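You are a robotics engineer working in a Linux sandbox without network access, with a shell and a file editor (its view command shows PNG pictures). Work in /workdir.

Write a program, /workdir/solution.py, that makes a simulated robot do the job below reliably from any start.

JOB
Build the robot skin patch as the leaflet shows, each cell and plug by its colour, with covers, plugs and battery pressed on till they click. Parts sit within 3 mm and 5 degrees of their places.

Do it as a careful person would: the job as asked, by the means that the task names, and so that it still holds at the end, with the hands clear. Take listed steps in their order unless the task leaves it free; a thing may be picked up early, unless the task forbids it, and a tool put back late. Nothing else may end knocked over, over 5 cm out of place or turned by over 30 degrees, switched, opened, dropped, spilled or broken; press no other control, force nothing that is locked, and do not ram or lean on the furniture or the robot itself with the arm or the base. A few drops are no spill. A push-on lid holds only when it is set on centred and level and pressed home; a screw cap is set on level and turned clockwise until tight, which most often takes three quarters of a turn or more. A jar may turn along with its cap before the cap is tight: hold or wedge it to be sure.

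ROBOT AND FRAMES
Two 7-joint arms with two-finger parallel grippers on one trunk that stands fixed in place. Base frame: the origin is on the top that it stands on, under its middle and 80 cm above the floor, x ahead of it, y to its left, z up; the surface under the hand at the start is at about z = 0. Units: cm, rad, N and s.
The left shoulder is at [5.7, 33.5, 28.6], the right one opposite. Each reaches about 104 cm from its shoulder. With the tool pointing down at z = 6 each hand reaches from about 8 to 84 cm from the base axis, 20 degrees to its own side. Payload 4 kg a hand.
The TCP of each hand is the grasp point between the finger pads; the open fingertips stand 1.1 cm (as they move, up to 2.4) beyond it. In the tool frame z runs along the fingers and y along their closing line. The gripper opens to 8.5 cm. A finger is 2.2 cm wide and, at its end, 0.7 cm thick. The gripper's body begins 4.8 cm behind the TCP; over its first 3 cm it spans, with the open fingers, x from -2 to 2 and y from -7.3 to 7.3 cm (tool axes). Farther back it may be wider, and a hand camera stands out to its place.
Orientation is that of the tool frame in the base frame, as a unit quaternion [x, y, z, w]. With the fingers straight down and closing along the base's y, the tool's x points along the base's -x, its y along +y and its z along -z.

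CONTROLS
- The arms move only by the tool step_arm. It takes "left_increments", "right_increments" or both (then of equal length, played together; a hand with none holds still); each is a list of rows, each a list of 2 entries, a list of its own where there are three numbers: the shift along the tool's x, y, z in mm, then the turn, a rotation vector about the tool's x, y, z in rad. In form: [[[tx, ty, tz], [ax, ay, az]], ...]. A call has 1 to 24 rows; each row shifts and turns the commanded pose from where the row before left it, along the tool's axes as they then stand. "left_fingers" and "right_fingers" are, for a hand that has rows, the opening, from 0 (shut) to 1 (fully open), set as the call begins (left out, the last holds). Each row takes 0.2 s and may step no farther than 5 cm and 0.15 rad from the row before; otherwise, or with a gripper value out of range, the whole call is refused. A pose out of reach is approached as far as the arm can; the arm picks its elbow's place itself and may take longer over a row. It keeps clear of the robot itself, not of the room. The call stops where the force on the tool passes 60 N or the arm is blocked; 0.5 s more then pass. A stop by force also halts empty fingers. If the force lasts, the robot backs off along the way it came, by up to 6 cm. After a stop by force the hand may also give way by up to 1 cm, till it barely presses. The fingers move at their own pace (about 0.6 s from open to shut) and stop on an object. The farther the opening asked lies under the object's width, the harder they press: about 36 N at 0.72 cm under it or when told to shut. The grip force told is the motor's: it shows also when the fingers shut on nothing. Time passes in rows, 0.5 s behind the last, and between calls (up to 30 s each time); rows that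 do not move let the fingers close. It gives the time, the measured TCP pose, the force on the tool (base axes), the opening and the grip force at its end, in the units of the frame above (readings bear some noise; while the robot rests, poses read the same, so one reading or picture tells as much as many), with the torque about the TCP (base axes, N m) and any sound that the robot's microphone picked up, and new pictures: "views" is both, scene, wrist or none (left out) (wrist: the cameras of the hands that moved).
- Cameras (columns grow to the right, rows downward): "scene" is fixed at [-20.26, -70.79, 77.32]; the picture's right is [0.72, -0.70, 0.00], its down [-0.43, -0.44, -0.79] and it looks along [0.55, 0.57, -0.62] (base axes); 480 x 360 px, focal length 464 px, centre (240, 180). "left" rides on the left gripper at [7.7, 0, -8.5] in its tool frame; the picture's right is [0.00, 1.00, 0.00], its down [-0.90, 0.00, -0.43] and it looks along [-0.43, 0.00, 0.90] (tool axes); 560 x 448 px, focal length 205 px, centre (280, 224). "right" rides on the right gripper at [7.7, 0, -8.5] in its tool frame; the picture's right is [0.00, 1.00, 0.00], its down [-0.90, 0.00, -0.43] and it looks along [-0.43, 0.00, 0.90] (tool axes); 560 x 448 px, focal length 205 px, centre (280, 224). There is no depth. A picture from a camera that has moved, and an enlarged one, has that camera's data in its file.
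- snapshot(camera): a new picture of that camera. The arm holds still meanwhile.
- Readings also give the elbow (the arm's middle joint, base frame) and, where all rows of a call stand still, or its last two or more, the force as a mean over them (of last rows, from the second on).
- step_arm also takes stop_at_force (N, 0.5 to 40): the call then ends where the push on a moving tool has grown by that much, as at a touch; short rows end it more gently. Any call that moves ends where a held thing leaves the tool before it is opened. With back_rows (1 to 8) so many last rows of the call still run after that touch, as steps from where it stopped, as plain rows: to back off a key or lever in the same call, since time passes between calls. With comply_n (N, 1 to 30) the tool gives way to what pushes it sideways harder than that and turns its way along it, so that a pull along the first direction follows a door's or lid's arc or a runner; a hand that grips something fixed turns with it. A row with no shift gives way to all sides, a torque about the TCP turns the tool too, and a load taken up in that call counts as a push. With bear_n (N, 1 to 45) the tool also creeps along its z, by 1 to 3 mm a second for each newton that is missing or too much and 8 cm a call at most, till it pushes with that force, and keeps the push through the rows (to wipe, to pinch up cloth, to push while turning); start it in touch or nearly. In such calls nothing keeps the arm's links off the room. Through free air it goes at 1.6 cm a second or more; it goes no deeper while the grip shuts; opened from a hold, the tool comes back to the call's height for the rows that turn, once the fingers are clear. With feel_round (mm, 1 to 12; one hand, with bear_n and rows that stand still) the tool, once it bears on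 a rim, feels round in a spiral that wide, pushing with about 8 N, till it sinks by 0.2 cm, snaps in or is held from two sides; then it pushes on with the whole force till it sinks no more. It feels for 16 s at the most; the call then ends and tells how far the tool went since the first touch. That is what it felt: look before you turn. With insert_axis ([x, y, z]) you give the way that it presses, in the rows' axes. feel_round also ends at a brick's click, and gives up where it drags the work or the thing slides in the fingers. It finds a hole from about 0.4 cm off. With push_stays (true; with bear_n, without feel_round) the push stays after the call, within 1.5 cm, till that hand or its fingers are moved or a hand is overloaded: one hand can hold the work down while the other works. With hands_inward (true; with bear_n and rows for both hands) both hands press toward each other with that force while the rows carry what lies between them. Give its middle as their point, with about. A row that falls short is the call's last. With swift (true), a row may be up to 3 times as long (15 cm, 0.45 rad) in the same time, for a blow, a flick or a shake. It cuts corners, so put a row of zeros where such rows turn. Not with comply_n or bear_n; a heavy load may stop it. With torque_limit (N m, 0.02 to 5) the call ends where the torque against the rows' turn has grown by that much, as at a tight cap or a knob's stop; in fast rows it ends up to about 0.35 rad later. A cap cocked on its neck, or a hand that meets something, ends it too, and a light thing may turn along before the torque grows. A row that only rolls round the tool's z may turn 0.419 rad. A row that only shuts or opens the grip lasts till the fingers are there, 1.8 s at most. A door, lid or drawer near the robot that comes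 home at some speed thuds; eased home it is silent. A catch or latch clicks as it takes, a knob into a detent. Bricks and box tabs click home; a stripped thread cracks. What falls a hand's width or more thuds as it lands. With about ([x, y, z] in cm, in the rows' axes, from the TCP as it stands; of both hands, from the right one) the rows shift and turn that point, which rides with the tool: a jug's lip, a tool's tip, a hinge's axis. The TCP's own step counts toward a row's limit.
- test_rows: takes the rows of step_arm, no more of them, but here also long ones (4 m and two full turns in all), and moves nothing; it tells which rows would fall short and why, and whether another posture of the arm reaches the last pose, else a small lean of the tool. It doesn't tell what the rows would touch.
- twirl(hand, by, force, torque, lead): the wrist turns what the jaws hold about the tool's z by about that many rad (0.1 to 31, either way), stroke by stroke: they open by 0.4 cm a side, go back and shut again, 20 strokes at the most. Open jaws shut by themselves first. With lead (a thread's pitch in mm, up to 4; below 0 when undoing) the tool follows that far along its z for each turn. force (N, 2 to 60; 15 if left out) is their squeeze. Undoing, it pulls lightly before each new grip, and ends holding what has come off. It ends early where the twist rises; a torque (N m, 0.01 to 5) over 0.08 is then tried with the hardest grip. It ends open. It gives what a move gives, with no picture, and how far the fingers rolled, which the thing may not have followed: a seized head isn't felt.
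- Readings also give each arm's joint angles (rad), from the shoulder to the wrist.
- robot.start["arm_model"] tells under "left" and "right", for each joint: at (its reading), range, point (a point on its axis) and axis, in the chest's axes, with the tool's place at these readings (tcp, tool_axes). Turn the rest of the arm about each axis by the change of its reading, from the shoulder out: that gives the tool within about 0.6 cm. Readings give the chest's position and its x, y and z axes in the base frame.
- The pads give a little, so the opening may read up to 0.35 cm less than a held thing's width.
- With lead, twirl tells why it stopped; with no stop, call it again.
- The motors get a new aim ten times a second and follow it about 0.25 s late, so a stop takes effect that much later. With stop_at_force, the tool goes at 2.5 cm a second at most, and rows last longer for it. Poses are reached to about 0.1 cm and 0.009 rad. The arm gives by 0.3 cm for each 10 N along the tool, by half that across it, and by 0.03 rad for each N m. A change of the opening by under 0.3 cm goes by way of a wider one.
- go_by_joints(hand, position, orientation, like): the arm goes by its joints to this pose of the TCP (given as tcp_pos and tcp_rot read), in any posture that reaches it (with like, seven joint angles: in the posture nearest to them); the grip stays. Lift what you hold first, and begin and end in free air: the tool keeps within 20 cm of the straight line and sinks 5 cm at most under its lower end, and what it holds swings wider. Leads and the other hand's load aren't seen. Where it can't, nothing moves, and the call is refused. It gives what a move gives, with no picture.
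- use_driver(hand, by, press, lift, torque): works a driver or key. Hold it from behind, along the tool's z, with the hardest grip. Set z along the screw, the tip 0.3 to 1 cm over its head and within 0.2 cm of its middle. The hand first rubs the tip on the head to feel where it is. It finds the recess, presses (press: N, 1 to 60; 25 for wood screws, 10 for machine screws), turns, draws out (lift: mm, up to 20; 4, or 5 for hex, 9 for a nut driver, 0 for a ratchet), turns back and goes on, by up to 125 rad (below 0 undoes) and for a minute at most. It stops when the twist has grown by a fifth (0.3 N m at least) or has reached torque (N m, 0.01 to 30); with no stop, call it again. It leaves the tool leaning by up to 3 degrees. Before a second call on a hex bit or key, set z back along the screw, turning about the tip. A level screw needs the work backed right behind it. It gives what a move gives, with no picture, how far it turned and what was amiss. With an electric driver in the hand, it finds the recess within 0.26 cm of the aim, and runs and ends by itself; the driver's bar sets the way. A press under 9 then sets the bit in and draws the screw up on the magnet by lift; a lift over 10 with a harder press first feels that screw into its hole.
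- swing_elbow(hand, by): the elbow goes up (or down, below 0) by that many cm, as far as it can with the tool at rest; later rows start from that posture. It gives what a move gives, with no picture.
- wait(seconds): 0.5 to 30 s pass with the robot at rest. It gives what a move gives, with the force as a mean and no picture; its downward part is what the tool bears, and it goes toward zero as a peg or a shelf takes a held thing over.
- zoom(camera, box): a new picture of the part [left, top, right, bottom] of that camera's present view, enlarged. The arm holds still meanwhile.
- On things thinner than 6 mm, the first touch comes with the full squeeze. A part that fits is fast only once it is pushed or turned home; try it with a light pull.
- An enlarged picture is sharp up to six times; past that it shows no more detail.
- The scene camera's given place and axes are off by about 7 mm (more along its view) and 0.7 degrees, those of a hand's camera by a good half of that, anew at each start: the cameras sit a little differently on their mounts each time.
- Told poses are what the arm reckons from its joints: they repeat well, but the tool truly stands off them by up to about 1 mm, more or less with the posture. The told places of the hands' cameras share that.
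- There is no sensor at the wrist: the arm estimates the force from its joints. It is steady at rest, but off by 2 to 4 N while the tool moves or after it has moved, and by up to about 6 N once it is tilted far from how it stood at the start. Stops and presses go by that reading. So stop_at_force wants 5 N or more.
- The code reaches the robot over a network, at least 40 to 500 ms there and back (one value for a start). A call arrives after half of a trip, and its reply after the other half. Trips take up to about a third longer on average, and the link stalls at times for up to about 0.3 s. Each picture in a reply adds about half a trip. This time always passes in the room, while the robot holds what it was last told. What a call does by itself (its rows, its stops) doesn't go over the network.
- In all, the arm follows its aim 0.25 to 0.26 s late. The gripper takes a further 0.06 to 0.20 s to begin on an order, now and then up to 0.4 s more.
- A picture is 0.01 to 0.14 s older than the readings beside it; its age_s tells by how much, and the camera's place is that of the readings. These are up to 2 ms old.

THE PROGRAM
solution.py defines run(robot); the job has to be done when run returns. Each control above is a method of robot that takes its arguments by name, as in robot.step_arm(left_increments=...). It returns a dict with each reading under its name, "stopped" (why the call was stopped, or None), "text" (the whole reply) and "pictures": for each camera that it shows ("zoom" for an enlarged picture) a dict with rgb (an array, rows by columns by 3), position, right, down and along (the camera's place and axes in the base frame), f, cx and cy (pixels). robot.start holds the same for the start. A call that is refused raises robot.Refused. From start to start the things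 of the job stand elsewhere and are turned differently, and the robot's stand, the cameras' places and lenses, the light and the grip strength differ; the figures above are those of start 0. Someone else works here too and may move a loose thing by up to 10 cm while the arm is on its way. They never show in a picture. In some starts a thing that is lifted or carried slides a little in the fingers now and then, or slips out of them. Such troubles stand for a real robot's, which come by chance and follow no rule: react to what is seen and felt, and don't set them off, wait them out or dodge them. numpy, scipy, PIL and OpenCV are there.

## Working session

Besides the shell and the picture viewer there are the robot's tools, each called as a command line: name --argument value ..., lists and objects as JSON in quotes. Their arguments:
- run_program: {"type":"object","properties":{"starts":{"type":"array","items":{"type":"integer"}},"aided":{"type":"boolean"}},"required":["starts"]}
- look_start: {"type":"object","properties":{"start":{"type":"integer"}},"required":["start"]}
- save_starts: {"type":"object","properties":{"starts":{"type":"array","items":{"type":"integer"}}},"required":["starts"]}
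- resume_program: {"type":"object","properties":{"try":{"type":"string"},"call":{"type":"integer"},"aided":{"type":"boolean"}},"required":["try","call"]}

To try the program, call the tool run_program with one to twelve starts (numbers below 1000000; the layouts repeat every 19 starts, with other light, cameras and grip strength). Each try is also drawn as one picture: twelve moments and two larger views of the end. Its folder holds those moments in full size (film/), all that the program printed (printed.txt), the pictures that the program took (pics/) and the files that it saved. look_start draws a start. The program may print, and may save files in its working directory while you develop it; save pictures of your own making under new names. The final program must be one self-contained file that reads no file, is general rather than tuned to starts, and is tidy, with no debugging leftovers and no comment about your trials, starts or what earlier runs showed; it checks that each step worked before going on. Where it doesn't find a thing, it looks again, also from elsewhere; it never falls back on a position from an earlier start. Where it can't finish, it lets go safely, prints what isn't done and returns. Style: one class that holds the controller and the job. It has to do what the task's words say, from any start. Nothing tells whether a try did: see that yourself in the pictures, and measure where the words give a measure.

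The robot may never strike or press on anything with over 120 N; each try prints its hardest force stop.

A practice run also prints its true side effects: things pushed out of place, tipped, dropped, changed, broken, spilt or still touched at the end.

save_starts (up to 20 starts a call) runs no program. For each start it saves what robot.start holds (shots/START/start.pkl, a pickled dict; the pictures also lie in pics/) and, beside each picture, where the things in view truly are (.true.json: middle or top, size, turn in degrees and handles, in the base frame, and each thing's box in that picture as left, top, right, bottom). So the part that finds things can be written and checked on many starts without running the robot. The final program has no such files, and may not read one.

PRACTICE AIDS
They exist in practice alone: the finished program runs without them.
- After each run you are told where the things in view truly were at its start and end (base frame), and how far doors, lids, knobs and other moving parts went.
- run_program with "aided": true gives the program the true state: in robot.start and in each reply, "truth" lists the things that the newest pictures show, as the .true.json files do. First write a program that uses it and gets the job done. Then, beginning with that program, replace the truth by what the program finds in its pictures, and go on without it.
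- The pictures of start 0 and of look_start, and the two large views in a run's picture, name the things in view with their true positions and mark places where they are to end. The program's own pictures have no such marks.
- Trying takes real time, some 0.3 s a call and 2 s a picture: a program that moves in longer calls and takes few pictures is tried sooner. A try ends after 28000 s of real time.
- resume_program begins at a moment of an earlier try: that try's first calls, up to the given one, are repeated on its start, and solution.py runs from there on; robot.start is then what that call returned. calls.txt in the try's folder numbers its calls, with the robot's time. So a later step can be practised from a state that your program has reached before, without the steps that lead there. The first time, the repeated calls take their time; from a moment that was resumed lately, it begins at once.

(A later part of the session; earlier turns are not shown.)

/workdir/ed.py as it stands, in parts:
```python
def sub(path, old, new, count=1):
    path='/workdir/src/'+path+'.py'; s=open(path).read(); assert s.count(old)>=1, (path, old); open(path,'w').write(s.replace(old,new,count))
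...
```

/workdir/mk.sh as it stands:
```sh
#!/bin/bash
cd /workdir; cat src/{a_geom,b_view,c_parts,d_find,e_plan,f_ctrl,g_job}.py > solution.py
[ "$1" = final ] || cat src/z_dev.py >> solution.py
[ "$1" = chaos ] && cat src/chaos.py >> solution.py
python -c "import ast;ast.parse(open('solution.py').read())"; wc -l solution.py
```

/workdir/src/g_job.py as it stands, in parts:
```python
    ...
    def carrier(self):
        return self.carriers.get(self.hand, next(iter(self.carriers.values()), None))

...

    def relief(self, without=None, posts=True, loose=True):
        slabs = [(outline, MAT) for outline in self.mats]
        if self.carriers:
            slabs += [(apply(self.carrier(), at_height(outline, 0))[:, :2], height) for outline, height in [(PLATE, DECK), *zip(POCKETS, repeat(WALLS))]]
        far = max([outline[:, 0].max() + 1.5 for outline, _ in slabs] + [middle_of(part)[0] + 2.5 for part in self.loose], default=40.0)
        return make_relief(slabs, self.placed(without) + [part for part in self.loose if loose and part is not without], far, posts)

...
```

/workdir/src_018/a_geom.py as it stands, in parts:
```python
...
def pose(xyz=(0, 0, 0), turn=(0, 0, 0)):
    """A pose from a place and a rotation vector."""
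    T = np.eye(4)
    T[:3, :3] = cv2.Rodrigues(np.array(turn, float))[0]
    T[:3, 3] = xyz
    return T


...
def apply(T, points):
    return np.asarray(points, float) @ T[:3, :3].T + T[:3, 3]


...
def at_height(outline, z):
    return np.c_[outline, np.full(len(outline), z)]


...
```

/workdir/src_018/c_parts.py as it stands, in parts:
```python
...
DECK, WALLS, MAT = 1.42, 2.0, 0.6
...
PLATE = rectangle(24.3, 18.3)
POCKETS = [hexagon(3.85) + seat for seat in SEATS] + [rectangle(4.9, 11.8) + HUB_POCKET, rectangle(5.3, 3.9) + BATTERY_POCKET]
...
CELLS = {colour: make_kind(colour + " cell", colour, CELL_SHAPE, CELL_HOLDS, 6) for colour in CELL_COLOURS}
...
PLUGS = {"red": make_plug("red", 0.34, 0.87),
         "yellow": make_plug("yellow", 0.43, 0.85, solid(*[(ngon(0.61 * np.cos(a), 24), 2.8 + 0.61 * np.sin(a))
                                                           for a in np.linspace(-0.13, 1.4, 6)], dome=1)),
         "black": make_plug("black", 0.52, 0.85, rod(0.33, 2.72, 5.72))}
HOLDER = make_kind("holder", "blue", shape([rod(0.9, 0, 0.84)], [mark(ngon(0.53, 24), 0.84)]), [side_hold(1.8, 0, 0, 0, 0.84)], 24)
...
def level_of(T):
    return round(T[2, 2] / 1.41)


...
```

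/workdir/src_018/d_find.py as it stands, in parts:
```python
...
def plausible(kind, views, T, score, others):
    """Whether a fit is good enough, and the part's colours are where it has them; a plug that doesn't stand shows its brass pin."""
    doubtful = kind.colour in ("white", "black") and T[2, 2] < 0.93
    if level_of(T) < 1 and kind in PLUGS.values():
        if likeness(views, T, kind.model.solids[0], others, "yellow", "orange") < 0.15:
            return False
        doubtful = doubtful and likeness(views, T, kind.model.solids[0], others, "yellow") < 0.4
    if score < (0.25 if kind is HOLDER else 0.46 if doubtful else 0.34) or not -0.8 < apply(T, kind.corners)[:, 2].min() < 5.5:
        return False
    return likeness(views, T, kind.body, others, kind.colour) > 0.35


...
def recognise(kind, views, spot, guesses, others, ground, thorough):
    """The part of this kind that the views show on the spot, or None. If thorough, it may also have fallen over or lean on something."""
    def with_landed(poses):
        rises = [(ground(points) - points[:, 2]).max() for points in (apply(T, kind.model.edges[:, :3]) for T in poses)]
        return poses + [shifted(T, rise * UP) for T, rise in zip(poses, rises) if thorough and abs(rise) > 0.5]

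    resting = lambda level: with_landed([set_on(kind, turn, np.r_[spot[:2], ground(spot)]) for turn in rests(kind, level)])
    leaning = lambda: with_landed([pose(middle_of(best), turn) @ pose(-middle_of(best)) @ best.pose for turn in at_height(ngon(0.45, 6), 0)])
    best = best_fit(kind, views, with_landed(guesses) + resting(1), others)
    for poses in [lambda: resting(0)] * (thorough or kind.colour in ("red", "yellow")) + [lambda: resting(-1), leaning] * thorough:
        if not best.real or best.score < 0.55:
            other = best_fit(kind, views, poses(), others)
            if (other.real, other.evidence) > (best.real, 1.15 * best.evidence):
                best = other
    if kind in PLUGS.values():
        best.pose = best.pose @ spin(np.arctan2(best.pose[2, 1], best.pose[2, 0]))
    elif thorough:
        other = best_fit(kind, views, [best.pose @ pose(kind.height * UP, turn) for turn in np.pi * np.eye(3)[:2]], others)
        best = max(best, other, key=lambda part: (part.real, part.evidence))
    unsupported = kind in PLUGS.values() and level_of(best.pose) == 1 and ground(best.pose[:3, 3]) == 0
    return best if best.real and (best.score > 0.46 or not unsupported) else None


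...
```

```bash
cd /workdir && python - <<'E'
from ed import *
sub('src/d_find.py','''    unsupported = kind in PLUGS.values() and level_of(best.pose) == 1 and ground(best.pose[:3, 3]) == 0
    return best if best.real and (best.score > 0.46 or not unsupported) else None''','''    like_a_shadow = kind.colour == "black" and level_of(best.pose) == 1 and ground(best.pose[:3, 3]) == 0
    return best if best.real and (best.score > 0.45 or not like_a_shadow) else None''')
sub('src/d_find.py','''    if score < (0.25 if kind is HOLDER else 0.46 if doubtful else 0.34) or not -0.8 < apply(T, kind.corners)[:, 2].min() < 5.5:
        return False
''','''    least = 0.25 if kind is HOLDER else 0.46 if doubtful else 0.31 if kind in CELLS.values() else 0.34
    if score < least or not -0.8 < apply(T, kind.corners)[:, 2].min() < 5.5:
        return False
''')
E
cat ed.py; grep -n "like_a_shadow\|least = 0.25" src/d_find.py; ./mk.sh; python lint.py; ls runs | tail -20; cat rp.py
```

```text
def sub(path, old, new, count=1):
    path='/workdir/src/'+path+'.py'; s=open(path).read(); assert s.count(old)>=1, (path, old); open(path,'w').write(s.replace(old,new,count))
def span(path, start, end, new):
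    """replace from the line that starts with start up to (not including) the one that starts with end"""
    path='/workdir/src/'+path+'.py'; s=open(path).read(); a=s.index(start); b=s.index(end,a+1) if end else len(s)
    open(path,'w').write(s[:a]+new+s[b:])
1671 solution.py
undefined ground in with_landed
undefined thorough in with_landed
undefined kind in with_landed
undefined found in consider
undefined views in consider
undefined ground in consider
undefined taken in consider
undefined known in consider
undefined short in scan
undefined marks in scan
undefined found in scan
undefined views in scan
undefined ground in scan
undefined consider in scan
undefined known in scan
undefined plans in scan
undefined sightings in residuals
undefined views in residuals
undefined spots in residuals
undefined unpack in residuals
undefined kind in effort
undefined table in effort
undefined relief in cheapest
unused None in rearrange
undefined self in advance
undefined stopovers in advance
undefined goal in advance
undefined spots in advance
undefined kind in advance
undefined relief in advance
never used run
long lines 2 lines 1605
018_start59
018_start60
018_start61
018_start62
018_start63
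018_start64
018_start65
018_start66
019_start67
019_start68
019_start69
019_start70
019_start71
019_start72
019_start73
019_start74
019_start75
019_start76
019_start77
019_start78
"""replay logged take_ins with the present code: python rp.py RUN[:i,j,..] ... ; prints differences to the logged result"""
from t11 import *
from multiprocessing import Pool
def desc(n,T,s): return f"{n} {np.round(apply(T,KN[n].middle),1)} t{np.degrees(np.arccos(np.clip(T[2,2],-1,1))):.0f} s{s:.2f}"
def replay(P,i):
    st=P[i]['state']; b=builder({**st,'loose':[x for x in st['old'] if not(x[0]=='black plug' and x[2]<.45 and 'focus' not in st)]},P[i]['hand']); old=list(b.loose)
    views=[vw(p) for p in P[i-st['n']+1:i+1]]; focus=st.get('focus')
    if 'focus' not in st and st['n']==2: focus=on_level(views[0],np.array(views[0].tones.shape[1::-1])/2,1.5)
    b.take_in(views,focus)
    return b,[p for p in b.loose if not any(p is q for q in old)],views
def one(a):
    run,idx=a; P=pics(run); out=[]; tt=[]
    S=[i for i,p in enumerate(P) if 'state' in p]
    for i in (S[::idx] if isinstance(idx,int) else idx):
        t=time.process_time(); b,new,_=replay(P,i); tt.append(time.process_time()-t); st=P[i]['state']
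        now=[(p.kind.name,p.pose,p.score) for p in b.loose]
        same=lambda a,c:a[0]==c[0] and np.linalg.norm(apply(a[1],KN[a[0]].middle)-apply(c[1],KN[a[0]].middle))<.6 and level_of(a[1])==level_of(c[1])
        plus=[desc(*a) for a in now if not any(same(a,c) for c in st['loose'])]; minus=[desc(*a) for a in st['loose'] if not any(same(a,c) for c in now) and not(a[0]=='black plug' and a[2]<.45)]
        if ALL: out.append(f"{run} {i} {tt[-1]:.0f}s "+'; '.join(desc(p.kind.name,p.pose,p.score) for p in new))
        elif plus or minus: out.append(f"{run} {i} n{st['n']} +{plus} -{minus}")
    return '\n'.join(out+[f"{run} n={len(tt)} cpu {sum(tt):.0f} max {max(tt):.0f}"])
ALL='-a' in sys.argv
if __name__=='__main__':
    jobs=[]
    for a in sys.argv[1:]:
        if a=='-a': continue
        r,_,x=a.partition(':'); jobs.append((r,1 if not x else int(x[1:]) if x[0]=='/' else list(map(int,x.split(',')))))
    with Pool(2) as p:
        for o in p.imap(one,jobs): print(o,flush=True)Traceback (most recent call last):
  File "<stdin>", line 2, in <module>
  File "/workdir/ed.py", line 2, in sub
    path='/workdir/src/'+path+'.py'; s=open(path).read(); assert s.count(old)>=1, (path, old); open(path,'w').write(s.replace(old,new,count))
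                                       ~~~~^^^^^^
FileNotFoundError: [Errno 2] No such file or directory: '/workdir/src/src/d_find.py.py'
```

```bash
cd /workdir && python - <<'E'
from ed import *
sub('d_find','''    unsupported = kind in PLUGS.values() and level_of(best.pose) == 1 and ground(best.pose[:3, 3]) == 0
    return best if best.real and (best.score > 0.46 or not unsupported) else None''','''    like_a_shadow = kind.colour == "black" and level_of(best.pose) == 1 and ground(best.pose[:3, 3]) == 0
    return best if best.real and (best.score > 0.45 or not like_a_shadow) else None''')
sub('d_find','''    if score < (0.25 if kind is HOLDER else 0.46 if doubtful else 0.34) or not -0.8 < apply(T, kind.corners)[:, 2].min() < 5.5:
        return False
''','''    least = 0.25 if kind is HOLDER else 0.46 if doubtful else 0.31 if kind in CELLS.values() else 0.34
    if score < least or not -0.8 < apply(T, kind.corners)[:, 2].min() < 5.5:
        return False
''')
E
./mk.sh; awk 'length>150' solution.py | cut -c1-200 | head; export OMP_NUM_THREADS=1; timeout 560 python rp.py $(for s in 67 68 69 70 71 72 73 74 75 76 77 78; do echo 019_start$s:/4; done) 2>&1 | cut -c1-260
```

```text
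1672 solution.py
    return Record(width=width, frame=pose([0, 0, (low + high) / 2], [0, 0, heading]), size=(length, high - low), pitches=np.arange(-19, 21) * np.pi / 20)
            slabs += [(apply(self.carrier(), at_height(outline, 0))[:, :2], height) for outline, height in [(PLATE, DECK), *zip(POCKETS, repeat(WALLS))]]
        _pics.append(dict(n=_n[0],ctx=_ctx[-1],hand=s.hand,pic=r['pictures']['zoom'],width=s.width(),tool=s.tool(),mount=s.mounts[s.hand],white=s.whites.get(s.hand)))
    _say(f"    c{_n[0]} {h[0]} t{r['t']} {'J' if control!='step_arm' else len(a[h+'_increments'])} {r[h+'_tcp_pos']} F{r[h+'_contact_force']} w{r[h+'_grip_width']} {ex or ''} {('stop ' if 'touch' in w
_gen('fill',lambda s,r,slot:f"END {slot.kind.name} {slot.filled} try {slot.tries} cpu {time.process_time():.0f} real {time.time()-_T0:.0f}",lambda s,slot:f"== {slot.kind.name} {_r(slot.pose[:2,3],1)} 
    _pics[-1]['state']=dict(n=len(views),focus=focus,carrier=s.carrier(),mats=s.mats,slots=[(q.kind.name,q.pose,q.filled) for q in s.slots()],loose=[(p.kind.name,p.pose,p.score) for p in s.loose],old=
_gen('next_move',lambda s,r,part,goal:('  plan ' if r and r.goal is goal else '  DETOUR ')+(f"{r.hand} {r.cost:.1f} w{r.width} pick {_p(r.pick)} place {_p(r.place)} level {level_of(part.pose)}>{level_
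_gen('press_home',lambda s,r,*a:f'  PRESS_HOME {r}'); _gen('set_down',lambda s,r,*a:'  SET_DOWN'); _gen('give_up',lambda s,r,slot:f'  GAVE UP {slot.kind.name}')
_gen('adopt',lambda s,r,*a:'  ADOPT PRESS' if r else None); _gen('nudge',lambda s,r,*a:'  NUDGED'); _gen('look_around',lambda s,r,p:f'  LOOKED AROUND {_r(p,1)}'); _gen('survey',lambda s,r,*a:f'SURVEYE
019_start67 n=13 cpu 49 max 10
019_start68 n=6 cpu 24 max 13
019_start69 n=7 cpu 22 max 9
019_start70 n=6 cpu 20 max 10
019_start71 n=7 cpu 26 max 11
019_start72 n=8 cpu 40 max 15
019_start73 n=6 cpu 24 max 11
019_start74 n=6 cpu 21 max 8
019_start75 n=7 cpu 19 max 8
019_start76 n=7 cpu 21 max 8
019_start77 n=6 cpu 20 max 9
019_start78 n=10 cpu 105 max 47
```

```bash
cd /workdir && python - <<'E'
from ed import *
sub('c_parts','''    return Record(width=width, frame=pose([0, 0, (low + high) / 2], [0, 0, heading]), size=(length, high - low), pitches=np.arange(-19, 21) * np.pi / 20)''',
'''    frame = pose([0, 0, (low + high) / 2], [0, 0, heading])
    return Record(width=width, frame=frame, size=(length, high - low), pitches=np.arange(-19, 21) * np.pi / 20)''')
sub('g_job' if 'def relief' in open('src/g_job.py').read() else 'f_ctrl','''            slabs += [(apply(self.carrier(), at_height(outline, 0))[:, :2], height) for outline, height in [(PLATE, DECK), *zip(POCKETS, repeat(WALLS))]]''',
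'''            for outline, height in [(PLATE, DECK), *zip(POCKETS, repeat(WALLS))]:
                slabs.append((apply(self.carrier(), at_height(outline, 0))[:, :2], height))''')
E
./mk.sh; python lint.py | grep -v "^undefined"; rm -rf src_020; cp -r src src_020
```

```text
1674 solution.py
unused None in rearrange
never used run
long lines 0 lines 1608
```

run_program --starts '[79,80,81,82,83,84,85,86,87,88,89,90]'

```text
start 79: the program ran to its end; ended at 893 s after 522 calls; force stops 0; side effects: none; picture: runs/020_start79/film.png
truly, at the start (base frame, cm): skin carrier middle [23.8, -12.4, 1.0], turned -95.0 degrees; range cell middle [27.2, 18.8, 1.5], turned 103.0 degrees; force cell middle [31.3, 12.4, 1.5], turned -157.0 degrees; heat cell middle [31.4, 30.2, 1.5], turned 127.0 degrees; force cell middle [26.2, 26.7, 1.5], turned -90.0 degrees; force cell middle [26.2, 13.1, 1.5], turned -90.0 degrees; range cell middle [36.1, 18.1, 1.5], turned 87.0 degrees; heat cell middle [33.0, 6.3, 1.5], turned -90.0 degrees; skin hub middle [18.4, -35.9, 1.5], turned -1.0 degrees; cell cover middle [33.1, -31.7, 1.5], turned -91.0 degrees; cell cover middle [33.0, -38.7, 1.5], turned -91.0 degrees; cell cover middle [32.8, -45.7, 1.5], turned -91.0 degrees; cell cover middle [32.8, -64.3, 0.9], turned 119.0 degrees; cell cover middle [25.6, -31.5, 1.5], turned -91.0 degrees; cell cover middle [25.5, -38.5, 1.5], turned -91.0 degrees; cell cover middle [25.3, -45.5, 1.5], turned -91.0 degrees
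truly, at the end (base frame, cm): skin carrier middle [23.8, -12.4, 1.0], turned -95.0 degrees; range cell middle [24.1, -8.5, 2.3], turned 85.0 degrees; force cell middle [29.2, -6.0, 2.3], turned 145.0 degrees; heat cell middle [19.0, -10.9, 2.3], turned 85.0 degrees; force cell middle [24.6, -2.8, 2.3], turned -95.0 degrees; force cell middle [23.7, -14.0, 2.3], turned -155.0 degrees; range cell middle [19.5, -5.3, 2.3], turned 85.0 degrees; heat cell middle [28.7, -11.6, 2.3], turned -95.0 degrees; skin hub middle [25.8, -21.8, 2.3], turned -95.0 degrees; cell cover middle [23.6, -14.0, 2.4], turned -95.0 degrees; cell cover middle [29.2, -6.0, 2.4], turned 25.0 degrees; cell cover middle [19.5, -5.2, 2.4], turned -94.0 degrees; cell cover middle [19.0, -10.8, 2.4], turned -155.0 degrees; cell cover middle [24.1, -8.4, 2.4], turned -35.0 degrees; cell cover middle [28.7, -11.6, 2.4], turned -95.0 degrees; cell cover middle [24.6, -2.8, 2.4], turned 25.0 degrees
The skin patch is built.

start 80: the program ran to its end; ended at 906 s after 531 calls; force stops 0; side effects: none; picture: runs/020_start80/film.png
truly, at the start (base frame, cm): skin carrier middle [30.4, -7.3, 1.0], turned -86.0 degrees; range cell middle [31.2, 24.9, 1.5], turned -90.0 degrees; force cell middle [41.4, 17.8, 1.5], turned 11.0 degrees; heat cell middle [41.8, 36.9, 1.2], turned -19.0 degrees; force cell middle [31.2, 31.7, 1.5], turned -90.0 degrees; force cell middle [30.4, 15.8, 1.5], turned 5.0 degrees; range cell middle [36.3, 29.4, 1.5], turned 15.0 degrees; heat cell middle [35.7, 11.5, 1.5], turned 0.0 degrees; skin hub middle [21.1, -31.8, 1.5], turned -15.0 degrees; cell cover middle [38.0, -26.9, 1.5], turned -71.0 degrees; cell cover middle [37.0, -33.9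, 1.5], turned -84.0 degrees; cell cover middle [39.6, -39.8, 1.5], turned -178.0 degrees; cell cover middle [37.7, -50.2, 1.5], turned 105.0 degrees; cell cover middle [28.8, -27.7, 1.5], turned -84.0 degrees; cell cover middle [29.5, -34.7, 1.5], turned -84.0 degrees; cell cover middle [30.3, -41.6, 1.5], turned -84.0 degrees
truly, at the end (base frame, cm): skin carrier middle [30.4, -7.3, 1.0], turned -86.0 degrees; range cell middle [30.1, -3.4, 2.3], turned -146.0 degrees; force cell middle [34.8, -0.2, 2.3], turned 34.0 degrees; heat cell middle [25.5, -6.5, 2.3], turned -146.0 degrees; force cell middle [29.8, 2.2, 2.3], turned -146.0 degrees; force cell middle [30.5, -9.0, 2.3], turned -26.0 degrees; range cell middle [25.1, -0.9, 2.3], turned -26.0 degrees; heat cell middle [35.2, -5.8, 2.3], turned -26.0 degrees; skin hub middle [33.9, -16.4, 2.3], turned -86.0 degrees; cell cover middle [30.5, -8.9, 2.4], turned 34.0 degrees; cell cover middle [34.8, -0.2, 2.4], turned 34.0 degrees; cell cover middle [29.7, 2.2, 2.4], turned -26.0 degrees; cell cover middle [25.5, -6.5, 2.4], turned -146.0 degrees; cell cover middle [30.1, -3.4, 2.4], turned -86.0 degrees; cell cover middle [35.2, -5.8, 2.4], turned -86.0 degrees; cell cover middle [25.1, -0.9, 2.4], turned -86.0 degrees
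The skin patch is built.

start 81: the program ran to its end; ended at 927 s after 545 calls; force stops 0; side effects: none; picture: runs/020_start81/film.png
truly, at the start (base frame, cm): skin carrier middle [26.0, -5.8, 1.0], turned -175.0 degrees; range cell middle [31.1, 26.7, 1.5], turned 0.0 degrees; force cell middle [37.5, 16.2, 1.5], turned -53.0 degrees; heat cell middle [36.4, 38.5, 1.5], turned -87.0 degrees; force cell middle [28.9, 39.8, 1.5], turned 64.0 degrees; force cell middle [31.3, 15.9, 1.5], turned 165.0 degrees; range cell middle [37.1, 33.5, 1.5], turned 73.0 degrees; heat cell middle [38.9, 8.4, 0.9], turned -66.0 degrees; skin hub middle [19.1, -32.3, 1.4], turned -52.0 degrees; cell cover middle [39.8, -23.1, 1.5], turned -161.0 degrees; cell cover middle [38.1, -29.4, 1.5], turned -85.0 degrees; cell cover middle [39.0, -39.9, 1.5], turned -160.0 degrees; cell cover middle [31.8, -55.0, 0.9], turned 118.0 degrees; cell cover middle [30.0, -23.1, 1.5], turned -85.0 degrees; cell cover middle [30.7, -30.1, 1.5], turned -85.0 degrees; cell cover middle [31.3, -37.1, 1.5], turned -85.0 degrees
truly, at the end (base frame, cm): skin carrier middle [25.9, -5.8, 1.0], turned -175.0 degrees; range cell middle [29.9, -5.5, 2.3], turned -55.0 degrees; force cell middle [35.5, -5.0, 2.3], turned -55.0 degrees; heat cell middle [27.6, -10.6, 2.3], turned -175.0 degrees; force cell middle [24.4, -6.0, 2.3], turned -55.0 degrees; force cell middle [33.1, -10.1, 2.3], turned 125.0 degrees; range cell middle [32.3, -0.4, 2.3], turned 65.0 degrees; heat cell middle [26.7, -0.9, 2.3], turned -55.0 degrees; skin hub middle [17.0, -9.5, 2.3], turned -175.0 degrees; cell cover middle [24.3, -6.0, 2.4], turned -175.0 degrees; cell cover middle [33.2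, -10.1, 2.4], turned -115.0 degrees; cell cover middle [32.3, -0.4, 2.4], turned -55.0 degrees; cell cover middle [26.7, -0.9, 2.4], turned -175.0 degrees; cell cover middle [29.9, -5.5, 2.4], turned -115.0 degrees; cell cover middle [27.6, -10.6, 2.4], turned 5.0 degrees; cell cover middle [35.5, -5.0, 2.4], turned 5.0 degrees
The skin patch is built.

start 82: the program ran to its end; ended at 950 s after 540 calls; force stops 0; side effects: none; picture: runs/020_start82/film.png
truly, at the start (base frame, cm): skin carrier middle [28.9, 1.9, 1.0], turned -86.0 degrees; range cell middle [31.2, 34.9, 1.5], turned -90.0 degrees; force cell middle [33.3, 22.7, 1.5], turned -70.0 degrees; heat cell middle [42.3, 46.1, 1.3], turned -140.0 degrees; force cell middle [31.2, 41.7, 1.5], turned -90.0 degrees; force cell middle [31.2, 28.1, 1.5], turned -90.0 degrees; range cell middle [38.8, 29.8, 1.5], turned 40.0 degrees; heat cell middle [41.2, 18.6, 1.5], turned -70.0 degrees; skin hub middle [20.1, -29.6, 1.5], turned -120.0 degrees; cell cover middle [38.2, -18.0, 1.5], turned -90.0 degrees; cell cover middle [38.2, -25.0, 1.5], turned -90.0 degrees; cell cover middle [40.9, -35.3, 1.5], turned 92.0 degrees; cell cover middle [35.5, -43.4, 1.4], turned 103.0 degrees; cell cover middle [30.7, -18.0, 1.5], turned -90.0 degrees; cell cover middle [30.7, -25.0, 1.5], turned -90.0 degrees; cell cover middle [30.7, -32.0, 1.5], turned -90.0 degrees
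truly, at the end (base frame, cm): skin carrier middle [28.9, 1.9, 1.0], turned -86.0 degrees; range cell middle [23.6, 8.3, 2.3], turned -146.0 degrees; force cell middle [29.1, 0.2, 2.3], turned -27.0 degrees; heat cell middle [24.0, 2.7, 2.3], turned -146.0 degrees; force cell middle [28.3, 11.4, 2.3], turned -146.0 degrees; force cell middle [33.3, 8.9, 2.3], turned -146.0 degrees; range cell middle [28.7, 5.8, 2.3], turned -26.0 degrees; heat cell middle [33.7, 3.4, 2.3], turned -86.0 degrees; skin hub middle [32.3, -7.2, 2.3], turned -86.0 degrees; cell cover middle [29.1, 0.3, 2.4], turned -86.0 degrees; cell cover middle [33.3, 9.0, 2.4], turned -26.0 degrees; cell cover middle [24.0, 2.7, 2.4], turned -146.0 degrees; cell cover middle [28.7, 5.9, 2.4], turned -86.0 degrees; cell cover middle [33.7, 3.4, 2.4], turned -146.0 degrees; cell cover middle [28.3, 11.4, 2.4], turned 34.0 degrees; terminator plug middle [28.8, -7.4, 3.7], turned 177.0 degrees
The skin patch is built.

start 83: the program ran to its end; ended at 810 s after 504 calls; force stops 0; side effects: none; picture: runs/020_start83/film.png
truly, at the start (base frame, cm): skin carrier middle [28.0, 1.4, 1.0], turned -1.0 degrees; range cell middle [33.1, 35.3, 1.5], turned 95.0 degrees; force cell middle [38.0, 28.1, 1.5], turned -90.0 degrees; heat cell middle [39.2, 45.2, 1.5], turned 152.0 degrees; force cell middle [25.8, 45.2, 1.5], turned 67.0 degrees; force cell middle [31.2, 28.1, 1.5], turned -90.0 degrees; range cell middle [42.5, 38.7, 1.3], turned -171.0 degrees; heat cell middle [38.8, 16.1, 1.2], turned 93.0 degrees; skin hub middle [21.5, -27.6, 1.5], turned -45.0 degrees; cell cover middle [42.1, -18.9, 1.4], turned -179.0 degrees; cell cover middle [38.2, -25.0, 1.5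], turned -90.0 degrees; cell cover middle [39.8, -33.8, 1.5], turned 145.0 degrees; cell cover middle [36.7, -41.2, 1.5], turned -121.0 degrees; cell cover middle [30.7, -18.0, 1.5], turned -90.0 degrees; cell cover middle [30.7, -25.0, 1.5], turned -90.0 degrees; cell cover middle [30.7, -32.0, 1.5], turned -90.0 degrees
truly, at the end (base frame, cm): skin carrier middle [28.0, 1.4, 1.0], turned -1.0 degrees; range cell middle [24.0, 1.5, 2.3], turned 58.0 degrees; force cell middle [21.3, 6.4, 2.3], turned -121.0 degrees; heat cell middle [26.7, -3.4, 2.3], turned 119.0 degrees; force cell middle [18.4, 1.6, 2.3], turned -61.0 degrees; force cell middle [29.6, 1.4, 2.3], turned -122.0 degrees; range cell middle [21.0, -3.3, 2.3], turned -62.0 degrees; heat cell middle [26.9, 6.3, 2.3], turned 119.0 degrees; skin hub middle [37.3, 4.0, 2.3], turned -1.0 degrees; cell cover middle [29.6, 1.4, 2.4], turned 58.0 degrees; cell cover middle [21.3, 6.4, 2.4], turned 59.0 degrees; cell cover middle [21.1, -3.3, 2.4], turned 179.0 degrees; cell cover middle [26.7, -3.4, 2.4], turned -62.0 degrees; cell cover middle [24.0, 1.5, 2.4], turned -61.0 degrees; cell cover middle [26.9, 6.3, 2.4], turned -1.0 degrees; cell cover middle [18.4, 1.7, 2.4], turned -61.0 degrees
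The skin patch is built.

start 84: the program ran to its end; ended at 823 s after 508 calls; force stops 0; side effects: none; picture: runs/020_start84/film.png
truly, at the start (base frame, cm): skin carrier middle [31.0, 0.0, 1.0], turned -90.0 degrees; range cell middle [31.2, 34.9, 1.5], turned -90.0 degrees; force cell middle [38.0, 28.1, 1.5], turned -90.0 degrees; heat cell middle [36.2, 43.4, 1.5], turned -19.0 degrees; force cell middle [25.2, 46.7, 1.3], turned -168.0 degrees; force cell middle [32.4, 28.8, 1.5], turned -47.0 degrees; range cell middle [39.6, 33.4, 1.5], turned -2.0 degrees; heat cell middle [37.2, 18.8, 1.5], turned -54.0 degrees; skin hub middle [19.6, -31.4, 1.4], turned 79.0 degrees; cell cover middle [40.1, -21.2, 1.5], turned -81.0 degrees; cell cover middle [38.4, -27.6, 1.5], turned -87.0 degrees; cell cover middle [38.8, -34.6, 1.5], turned -87.0 degrees; cell cover middle [31.5, -50.6, 0.9], turned -126.0 degrees; cell cover middle [32.1, -21.7, 1.5], turned 113.0 degrees; cell cover middle [30.9, -28.0, 1.5], turned -87.0 degrees; cell cover middle [32.6, -35.7, 1.5], turned 15.0 degrees
truly, at the end (base frame, cm): skin carrier middle [31.0, 0.0, 1.0], turned -90.0 degrees; range cell middle [26.1, 6.8, 2.3], turned -150.0 degrees; force cell middle [35.8, 6.8, 2.3], turned -150.0 degrees; heat cell middle [26.1, 1.2, 2.3], turned -90.0 degrees; force cell middle [31.0, 9.6, 2.3], turned 90.0 degrees; force cell middle [31.0, -1.6, 2.3], turned -90.0 degrees; range cell middle [31.0, 4.0, 2.3], turned -90.0 degrees; heat cell middle [35.9, 1.2, 2.3], turned -90.0 degrees; skin hub middle [33.8, -9.2, 2.3], turned -90.0 degrees; cell cover middle [31.0, -1.6, 2.4], turned -90.0 degrees; cell cover middle [35.8, 6.8, 2.4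], turned -90.0 degrees; cell cover middle [31.0, 9.6, 2.4], turned 30.0 degrees; cell cover middle [26.1, 1.2, 2.4], turned -30.0 degrees; cell cover middle [31.0, 4.0, 2.4], turned 90.0 degrees; cell cover middle [35.8, 1.2, 2.4], turned -90.0 degrees; terminator plug middle [30.2, -9.2, 3.7], turned 173.0 degrees
The skin patch is built.

start 85: the program ran to its end; ended at 997 s after 506 calls; force stops 0; side effects: none; picture: runs/020_start85/film.png
truly, at the start (base frame, cm): skin carrier middle [25.5, 0.8, 1.0], turned -165.0 degrees; range cell middle [34.0, 35.0, 1.5], turned 35.0 degrees; force cell middle [39.3, 27.8, 1.5], turned -89.0 degrees; heat cell middle [39.1, 41.4, 1.5], turned -89.0 degrees; force cell middle [32.3, 41.3, 1.5], turned -89.0 degrees; force cell middle [32.5, 25.1, 1.5], turned -129.0 degrees; range cell middle [39.2, 34.6, 1.5], turned -89.0 degrees; heat cell middle [39.4, 21.0, 1.5], turned -89.0 degrees; skin hub middle [20.0, -29.2, 1.5], turned -75.0 degrees; cell cover middle [38.2, -18.0, 1.5], turned -90.0 degrees; cell cover middle [38.2, -25.0, 1.5], turned -90.0 degrees; cell cover middle [38.2, -32.0, 1.5], turned -90.0 degrees; cell cover middle [40.1, -42.0, 1.4], turned 113.0 degrees; cell cover middle [30.7, -18.0, 1.5], turned -90.0 degrees; cell cover middle [31.9, -26.2, 1.5], turned -176.0 degrees; cell cover middle [30.7, -32.0, 1.5], turned -90.0 degrees
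truly, at the end (base frame, cm): skin carrier middle [25.5, 0.7, 1.0], turned -165.0 degrees; range cell middle [29.4, 1.7, 2.3], turned -46.0 degrees; force cell middle [33.3, -2.3, 2.3], turned -166.0 degrees; heat cell middle [25.4, 5.7, 2.3], turned -166.0 degrees; force cell middle [34.8, 3.2, 2.3], turned -166.0 degrees; force cell middle [24.0, 0.3, 2.3], turned -165.0 degrees; range cell middle [30.8, 7.1, 2.3], turned -166.0 degrees; heat cell middle [27.9, -3.7, 2.3], turned -165.0 degrees; skin hub middle [17.3, -4.3, 2.3], turned -165.0 degrees; cell cover middle [23.9, 0.3, 2.4], turned -105.0 degrees; cell cover middle [33.3, -2.2, 2.4], turned -165.0 degrees; cell cover middle [30.8, 7.2, 2.4], turned 15.0 degrees; cell cover middle [25.4, 5.7, 2.4], turned -165.0 degrees; cell cover middle [29.4, 1.8, 2.4], turned -105.0 degrees; cell cover middle [27.9, -3.6, 2.4], turned -105.0 degrees; cell cover middle [34.8, 3.2, 2.4], turned -45.0 degrees
The skin patch is built.

start 86: the program ran to its end; ended at 895 s after 545 calls; force stops 0; side effects: none; picture: runs/020_start86/film.png
truly, at the start (base frame, cm): skin carrier middle [21.1, -7.6, 1.0], turned -95.0 degrees; range cell middle [26.2, 24.9, 1.5], turned -90.0 degrees; force cell middle [33.0, 18.1, 1.5], turned -90.0 degrees; heat cell middle [34.2, 36.3, 1.3], turned 102.0 degrees; force cell middle [26.2, 31.7, 1.5], turned -90.0 degrees; force cell middle [26.2, 18.1, 1.5], turned -90.0 degrees; range cell middle [35.9, 26.5, 1.5], turned 118.0 degrees; heat cell middle [28.2, 12.1, 1.5], turned -179.0 degrees; skin hub middle [16.6, -53.7, 1.4], turned 24.0 degrees; cell cover middle [33.2, -28.0, 1.5], turned -90.0 degrees; cell cover middle [33.2, -35.0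, 1.5], turned -90.0 degrees; cell cover middle [35.0, -43.5, 1.5], turned 80.0 degrees; cell cover middle [34.7, -52.8, 1.4], turned -148.0 degrees; cell cover middle [23.3, -26.5, 1.5], turned 59.0 degrees; cell cover middle [23.4, -34.2, 1.5], turned -146.0 degrees; cell cover middle [25.7, -42.0, 1.5], turned -90.0 degrees
truly, at the end (base frame, cm): skin carrier middle [21.1, -7.6, 1.0], turned -95.0 degrees; force cell middle [26.5, -1.3, 2.3], turned -155.0 degrees; heat cell middle [16.4, -6.0, 2.3], turned -35.0 degrees; force cell middle [21.0, -9.2, 2.3], turned -95.0 degrees; range cell middle [21.4, -3.7, 2.3], turned 85.0 degrees; heat cell middle [26.0, -6.9, 2.3], turned 145.0 degrees; skin hub middle [23.1, -17.1, 2.3], turned -95.0 degrees; cell cover middle [21.0, -9.2, 2.4], turned -95.0 degrees; cell cover middle [26.5, -1.3, 2.4], turned 25.0 degrees; cell cover middle [16.9, -0.4, 2.4], turned 25.0 degrees; cell cover middle [16.4, -6.0, 2.4], turned -35.0 degrees; cell cover middle [21.5, -3.6, 2.4], turned 85.0 degrees; cell cover middle [26.0, -6.9, 2.4], turned -95.0 degrees; terminator plug middle [19.5, -16.8, 3.7], turned 63.0 degrees; lamp plug middle [22.9, -17.1, 4.0], turned -47.0 degrees; aerial plug middle [26.2, -17.3, 5.2], turned 88.0 degrees
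The skin patch is built.

start 87: the program ran to its end; ended at 891 s after 532 calls; force stops 0; side effects: none; picture: runs/020_start87/film.png
truly, at the start (base frame, cm): skin carrier middle [23.2, -3.5, 1.0], turned -87.0 degrees; range cell middle [27.3, 33.3, 1.5], turned 22.0 degrees; force cell middle [31.4, 25.7, 1.5], turned 106.0 degrees; heat cell middle [33.0, 36.7, 1.5], turned -90.0 degrees; force cell middle [21.2, 39.4, 1.5], turned -45.0 degrees; force cell middle [23.6, 20.6, 1.5], turned 148.0 degrees; range cell middle [35.5, 31.3, 1.5], turned 157.0 degrees; heat cell middle [28.8, 18.8, 1.5], turned 176.0 degrees; skin hub middle [15.1, -24.4, 1.5], turned -94.0 degrees; cell cover middle [33.2, -23.0, 1.5], turned -90.0 degrees; cell cover middle [33.2, -30.0, 1.5], turned -90.0 degrees; cell cover middle [33.2, -37.0, 1.5], turned -90.0 degrees; cell cover middle [26.6, -56.5, 0.9], turned 155.0 degrees; cell cover middle [25.2, -21.4, 1.5], turned -127.0 degrees; cell cover middle [25.7, -30.0, 1.5], turned -90.0 degrees; cell cover middle [22.3, -37.6, 1.5], turned -158.0 degrees
truly, at the end (base frame, cm): skin carrier middle [23.2, -3.5, 1.0], turned -87.0 degrees; range cell middle [18.0, 3.0, 2.3], turned -27.0 degrees; force cell middle [27.7, 3.5, 2.3], turned 93.0 degrees; heat cell middle [18.3, -2.6, 2.3], turned -147.0 degrees; force cell middle [22.7, 6.1, 2.3], turned -147.0 degrees; force cell middle [23.3, -5.1, 2.3], turned 93.0 degrees; range cell middle [23.0, 0.5, 2.3], turned 153.0 degrees; heat cell middle [28.0, -2.0, 2.3], turned 153.0 degrees; skin hub middle [26.5, -12.5, 2.3], turned -87.0 degrees; cell cover middle [23.3, -5.1, 2.4], turned -87.0 degrees; cell cover middle [27.7, 3.6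, 2.4], turned -87.0 degrees; cell cover middle [18.0, 3.0, 2.4], turned -26.0 degrees; cell cover middle [18.3, -2.6, 2.4], turned -87.0 degrees; cell cover middle [23.0, 0.5, 2.4], turned -87.0 degrees; cell cover middle [28.0, -2.0, 2.4], turned -87.0 degrees; terminator plug middle [22.9, -12.7, 3.7], turned 134.0 degrees
The skin patch is built.

start 88: the program ran to its end; ended at 832 s after 517 calls; force stops 0; side effects: none; picture: runs/020_start88/film.png
truly, at the start (base frame, cm): skin carrier middle [31.0, 0.4, 1.0], turned -91.0 degrees; range cell middle [31.2, 34.9, 1.5], turned -90.0 degrees; force cell middle [41.1, 29.1, 1.5], turned 170.0 degrees; heat cell middle [41.9, 43.6, 1.4], turned 133.0 degrees; force cell middle [32.9, 40.4, 1.5], turned -6.0 degrees; force cell middle [31.2, 28.1, 1.5], turned -90.0 degrees; range cell middle [41.2, 35.8, 1.5], turned 10.0 degrees; heat cell middle [35.3, 22.8, 1.5], turned -78.0 degrees; skin hub middle [20.9, -20.0, 1.5], turned -89.0 degrees; cell cover middle [38.2, -18.0, 1.5], turned -90.0 degrees; cell cover middle [38.2, -25.0, 1.5], turned -90.0 degrees; cell cover middle [39.9, -32.5, 1.5], turned 85.0 degrees; cell cover middle [38.0, -50.8, 0.9], turned -174.0 degrees; cell cover middle [30.7, -18.0, 1.5], turned -90.0 degrees; cell cover middle [32.3, -25.9, 1.5], turned 0.0 degrees; cell cover middle [30.7, -32.0, 1.5], turned -90.0 degrees
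truly, at the end (base frame, cm): skin carrier middle [31.0, 0.4, 1.0], turned -91.0 degrees; range cell middle [31.1, 4.4, 2.3], turned -151.0 degrees; force cell middle [31.0, -1.2, 2.3], turned 149.0 degrees; heat cell middle [26.2, 1.7, 2.3], turned 29.0 degrees; force cell middle [31.2, 10.0, 2.3], turned -91.0 degrees; force cell middle [36.0, 7.1, 2.3], turned -151.0 degrees; range cell middle [26.3, 7.3, 2.3], turned -31.0 degrees; heat cell middle [35.9, 1.5, 2.3], turned -91.0 degrees; skin hub middle [33.6, -8.9, 2.3], turned -91.0 degrees; cell cover middle [31.0, -1.2, 2.4], turned -91.0 degrees; cell cover middle [36.0, 7.1, 2.4], turned -31.0 degrees; cell cover middle [26.3, 7.3, 2.4], turned 89.0 degrees; cell cover middle [26.2, 1.7, 2.4], turned -91.0 degrees; cell cover middle [31.1, 4.4, 2.4], turned -31.0 degrees; cell cover middle [35.9, 1.5, 2.4], turned -31.0 degrees; cell cover middle [31.2, 10.0, 2.4], turned 29.0 degrees
The skin patch is built.

start 89: the program ran to its end; ended at 981 s after 519 calls; force stops 0; side effects: none; picture: runs/020_start89/film.png
truly, at the start (base frame, cm): skin carrier middle [31.4, -4.6, 1.0], turned -91.0 degrees; range cell middle [29.0, 33.1, 1.5], turned -164.0 degrees; force cell middle [37.3, 24.7, 1.5], turned 70.0 degrees; heat cell middle [40.3, 37.6, 1.5], turned 159.0 degrees; force cell middle [30.1, 39.2, 1.5], turned -53.0 degrees; force cell middle [26.7, 18.9, 1.5], turned -99.0 degrees; range cell middle [38.0, 29.9, 1.5], turned -90.0 degrees; heat cell middle [39.4, 12.8, 1.5], turned 171.0 degrees; skin hub middle [21.0, -25.1, 1.5], turned -22.0 degrees; cell cover middle [38.2, -23.0, 1.5], turned -90.0 degrees; cell cover middle [38.2, -30.0, 1.5], turned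 -90.0 degrees; cell cover middle [38.2, -37.0, 1.5], turned -90.0 degrees; cell cover middle [27.3, -54.0, 0.9], turned -106.0 degrees; cell cover middle [30.7, -23.0, 1.5], turned -90.0 degrees; cell cover middle [30.7, -30.0, 1.5], turned -90.0 degrees; cell cover middle [27.2, -37.6, 1.5], turned -9.0 degrees
truly, at the end (base frame, cm): skin carrier middle [31.4, -4.6, 1.0], turned -91.0 degrees; range cell middle [26.7, 2.2, 2.3], turned 149.0 degrees; force cell middle [36.4, 2.1, 2.3], turned 29.0 degrees; heat cell middle [26.6, -3.4, 2.3], turned 149.0 degrees; force cell middle [31.6, 5.0, 2.3], turned -151.0 degrees; force cell middle [31.4, -6.2, 2.3], turned -151.0 degrees; range cell middle [31.5, -0.7, 2.3], turned -91.0 degrees; heat cell middle [36.3, -3.5, 2.3], turned 149.0 degrees; skin hub middle [34.0, -13.9, 2.3], turned -91.0 degrees; cell cover middle [31.4, -6.2, 2.4], turned -91.0 degrees; cell cover middle [26.6, -3.3, 2.4], turned -91.0 degrees; cell cover middle [36.4, 2.1, 2.4], turned 29.0 degrees; cell cover middle [26.7, 2.3, 2.4], turned -91.0 degrees; cell cover middle [31.5, -0.6, 2.4], turned -91.0 degrees; cell cover middle [36.3, -3.5, 2.4], turned -91.0 degrees; cell cover middle [31.6, 5.0, 2.4], turned 149.0 degrees
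The skin patch is built.

start 90: the program ran to its end; ended at 956 s after 501 calls; force stops 0; side effects: none; picture: runs/020_start90/film.png
truly, at the start (base frame, cm): skin carrier middle [27.0, -9.1, 1.0], turned -84.0 degrees; range cell middle [31.2, 24.9, 1.5], turned -90.0 degrees; force cell middle [40.3, 17.8, 1.5], turned -115.0 degrees; heat cell middle [42.8, 35.1, 1.3], turned 83.0 degrees; force cell middle [25.4, 37.1, 1.2], turned -150.0 degrees; force cell middle [31.2, 18.1, 1.5], turned -90.0 degrees; range cell middle [38.0, 24.9, 1.5], turned -90.0 degrees; heat cell middle [35.5, 8.8, 1.5], turned -68.0 degrees; skin hub middle [23.8, -33.4, 1.5], turned -176.0 degrees; cell cover middle [38.2, -28.0, 1.5], turned -90.0 degrees; cell cover middle [38.2, -35.0, 1.5], turned -90.0 degrees; cell cover middle [38.2, -42.0, 1.5], turned -90.0 degrees; cell cover middle [34.7, -54.3, 1.3], turned -23.0 degrees; cell cover middle [30.7, -28.0, 1.5], turned -90.0 degrees; cell cover middle [30.7, -35.0, 1.5], turned -90.0 degrees; cell cover middle [30.7, -42.0, 1.5], turned -90.0 degrees
truly, at the end (base frame, cm): skin carrier middle [27.1, -9.1, 1.0], turned -84.0 degrees; range cell middle [26.7, -5.1, 2.3], turned -144.0 degrees; force cell middle [31.1, -1.8, 2.3], turned -144.0 degrees; heat cell middle [22.1, -8.4, 2.3], turned -24.0 degrees; force cell middle [27.3, -10.7, 2.3], turned -84.0 degrees; range cell middle [21.5, -2.9, 2.3], turned -144.0 degrees; heat cell middle [31.7, -7.4, 2.3], turned -84.0 degrees; skin hub middle [30.8, -18.0, 2.3], turned -84.0 degrees; cell cover middle [27.2, -10.7, 2.4], turned -84.0 degrees; cell cover middle [31.7, -7.4, 2.4], turned -24.0 degrees; cell cover middle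 [22.1, -8.4, 2.4], turned 96.0 degrees; cell cover middle [26.6, -5.1, 2.4], turned -24.0 degrees; cell cover middle [31.1, -1.8, 2.4], turned -24.0 degrees; terminator plug middle [27.2, -18.3, 3.7], turned 143.0 degrees; lamp plug middle [30.6, -18.0, 4.0], turned -70.0 degrees; aerial plug middle [33.9, -17.7, 5.2], turned 77.0 degrees
The skin patch is built.
```

```bash
cd /workdir; cat ev.sh; ./ev.sh 020 170 | head -150; for s in $(seq 79 90); do echo -n "$s: "; grep -o "snap\|pop\|thud\|crack" runs/020_start$s/log.txt | sort | uniq -c | tr '\n' ' '; echo; done; ls runs/020_start79 runs/020_start79/film
```

```text
#!/bin/bash
# events of a run
for d in /workdir/runs/$1*; do echo "#### $(basename $d): $(tail -1 $d/calls.txt) | $(grep ^END $d/log.txt | tail -1)"; awk '/^== /{h=$0} /CHAOS|CRASH|FAILED|NOT |DETOUR|NUDG|PRESS|LOOKED|SET_|pop|NONE|GAVE|NO CARR|HEARD|thud|STOP|^SURV.*(-4|7|3)\)/{if(h){print h; h=""} print}' $d/log.txt | cut -c1-${2:-170}; done
#### 020_start79: 522 892.9 s step_arm | END battery True try 2 cpu 101 real 1417
== battery [9.2, -6.8] c475
  DETOUR right 2.7 w3.0 pick [20.96, -54.26, 3.52] tilt 27.0 yaw -2.9 place [28.79, -32.01, 3.45] tilt 27.0 yaw -60.0 level 1>1
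  SET_DOWN
#### 020_start80: 531 905.9 s step_arm | END battery True try 1 cpu 138 real 1492
== purple cell [-6.8, -4.8] c166
    c178 l t308.2 13 [27.88, 6.44, 8.56] F[0.9, -0.4, -1.1] w0.0  STOP stopped in row 11 (left hand): the held thing left the tool 
  TRAVEL FAILED [25.15, -0.9, 9.54] tilt 0.0 yaw -56.4 [0.7, 0.5, -0.3, 2.1, 0.3, 0.6, -0.3]
  CARRY NONE
  LOOKED AROUND [27.9, 6.4, 6.2]
  SET_DOWN
== cover [-6.8, -4.8] c343
    c356 r t596.5 15 [26.17, -6.8, 8.47] F[0.3, 0.3, -1.0] w0.0  STOP stopped in row 14 (right hand): the held thing left the tool 
  TRAVEL FAILED [25.38, -0.79, 9.01] tilt 9.0 yaw 3.7 [0.5, 0.5, -0.4, 2.1, 0.1, 0.7, -0.8]
  CARRY NONE
  LOOKED AROUND [25.9, -6.8, 6.7]
  SET_DOWN
#### 020_start81: 545 926.5 s step_arm | END battery True try 1 cpu 120 real 1503
== purple cell [-4.0, 0.0] c49
  LOOKED AROUND [37.2, 33.5, 1.4]
  PICK FAILED
== green cell [-9.6, 0.0] c154
    c166 l t313.3 9 [36.14, 1.59, 8.47] F[-0.2, -0.6, -1.6] w0.0  STOP stopped in row 8 (left hand): the held thing left the tool 
  TRAVEL FAILED [35.53, -5.0, 9.54] tilt 0.0 yaw -24.7 [1.0, 0.6, 0.3, 1.9, -0.2, 0.7, -0.2]
  CARRY NONE
  LOOKED AROUND [36.1, 1.6, 6.1]
  SET_DOWN
== hub [9.2, 2.8] c397
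  DETOUR right 2.8 w4.0 pick [19.97, -31.51, 3.3] tilt 31.8 yaw 35.6 place [30.0, -31.33, 3.28] tilt 36.0 yaw -90.0 level 1>1
  SET_DOWN
== hub [9.2, 2.8] c415
  NOT SEATED
#### 020_start82: 540 949.8 s step_arm | END battery True try 2 cpu 107 real 1502
== cover [-6.8, -4.8] c325
    c337 r t599.2 17 [31.18, -11.0, 8.03] F[-2.3, 2.3, -0.2] w0.0  STOP stopped in row 11 (right hand): the held thing left the tool 
  TRAVEL FAILED [23.61, 8.31, 9.63] tilt 0.0 yaw 4.0 [0.6, 0.5, -0.1, 2.2, 0.1, 0.5, -1.1]
  CARRY NONE
  LOOKED AROUND [31.2, -11.0, 5.7]
  SET_DOWN
== battery [9.2, -6.8] c484
  CARRY NONE
  CARRY NONE
  SET_DOWN
  LOOKED AROUND [22.8, -7.8, 1.4]
#### 020_start83: 504 810.0 s step_arm | END battery True try 1 cpu 82 real 1322
== black plug [9.2, 6.0] c448
    c471 l t753.6 6 [37.38, 6.49, 6.41] F[-0.2, -1.2, 2.5] w1.72 {'bear_n': 14, 'feel_round': 3} STOP stopped in row 6 (left hand): it sank and bears again, or is held fr
#### 020_start84: 508 822.5 s step_arm | END battery True try 1 cpu 95 real 1346
== yellow plug [9.2, 2.6] c417
  DETOUR left 4.6 w1.7 pick [18.96, 34.14, 2.98] tilt 26.2 yaw -1.5 place [30.0, 30.66, 3.52] tilt 27.0 yaw 90.0 level 0>0
  SET_DOWN
#### 020_start85: 501 997.0 s step_arm | END battery True try 1 cpu 88 real 1519
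#### 020_start86: 545 894.8 s step_arm | END battery True try 2 cpu 117 real 1480
== cover [-1.2, 4.8] c260
  LOOKED AROUND [23.4, -34.2, 1.5]
  PICK FAILED
== hub [9.2, 2.8] c378
  DETOUR right 2.2 w4.0 pick [16.68, -54.09, 3.24] tilt 13.3 yaw -65.1 place [30.25, -31.35, 3.29] tilt 9.0 yaw 30.0 level 1>1
  SET_DOWN
== battery [9.2, -6.8] c498
  DETOUR right 2.3 w3.0 pick [26.09, -50.96, 3.52] tilt 17.1 yaw -28.3 place [30.3, -30.53, 3.41] tilt 18.0 yaw -60.0 level 1>1
  SET_DOWN
#### 020_start87: 527 890.8 s step_arm | END battery True try 1 cpu 98 real 1424
== cover [-1.2, -4.8] c352
    c373 r t622.5 1 [18.29, -2.55, 4.88] F[-1.2, 1.0, 0.8] w4.67 {'fingers': np.float64(0.55)}  ['heard: pop']
  PRESS_HOME True
== hub [9.2, 2.8] c379
    c391 r t656.8 8 [24.46, -15.82, 8.65] F[-0.9, 0.1, 1.4] w0.0  STOP stopped in row 7 (right hand): the held thing left the tool 
  TRAVEL FAILED [27.74, -12.48, 9.63] tilt 36.0 yaw 3.1 [0.3, 0.7, -0.2, 2.0, -0.2, 1.0, -0.3]
  CARRY NONE
  LOOKED AROUND [23.3, -15.8, 6.2]
  SET_DOWN
#### 020_start88: 517 831.9 s step_arm | END battery True try 1 cpu 101 real 1363
== orange cell [-1.2, -4.8] c188
  LOOKED AROUND [41.9, 43.6, 1.2]
== yellow plug [9.2, 2.6] c423
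  DETOUR left 4.4 w1.7 pick [19.86, 24.03, 3.12] tilt 29.2 yaw -9.4 place [30.0, 23.37, 3.51] tilt 36.0 yaw -90.0 level 0>0
  SET_DOWN
#### 020_start89: 519 980.8 s step_arm | END battery True try 1 cpu 97 real 1498
== cover [-6.8, 4.8] c281
  PICK FAILED
== cover [-1.2, -4.8] c359
  LOOKED AROUND [38.3, -30.0, 1.5]
#### 020_start90: 501 955.9 s step_arm | END battery True try 1 cpu 96 real 1486
== cover [-1.2, 4.8] c259
  PICK FAILED
79:      11 snap 
80:      11 snap 
81:      11 snap 
82:      11 snap 
83:      11 snap 
84:      11 snap 
85:      11 snap 
86:      11 snap 
87:       1 pop      12 snap 
88:      11 snap 
89:      11 snap 
90:      11 snap 
runs/020_start79:
calls.txt
film
film.png
log.txt
pics
pics.pkl
printed.txt
solution.py

runs/020_start79/film:
00_0s.png
01_40s.png
02_63s.png
03_119s.png
04_168s.png
05_216s.png
06_273s.png
07_338s.png
08_422s.png
09_584s.png
10_727s.png
11_893s.png
```

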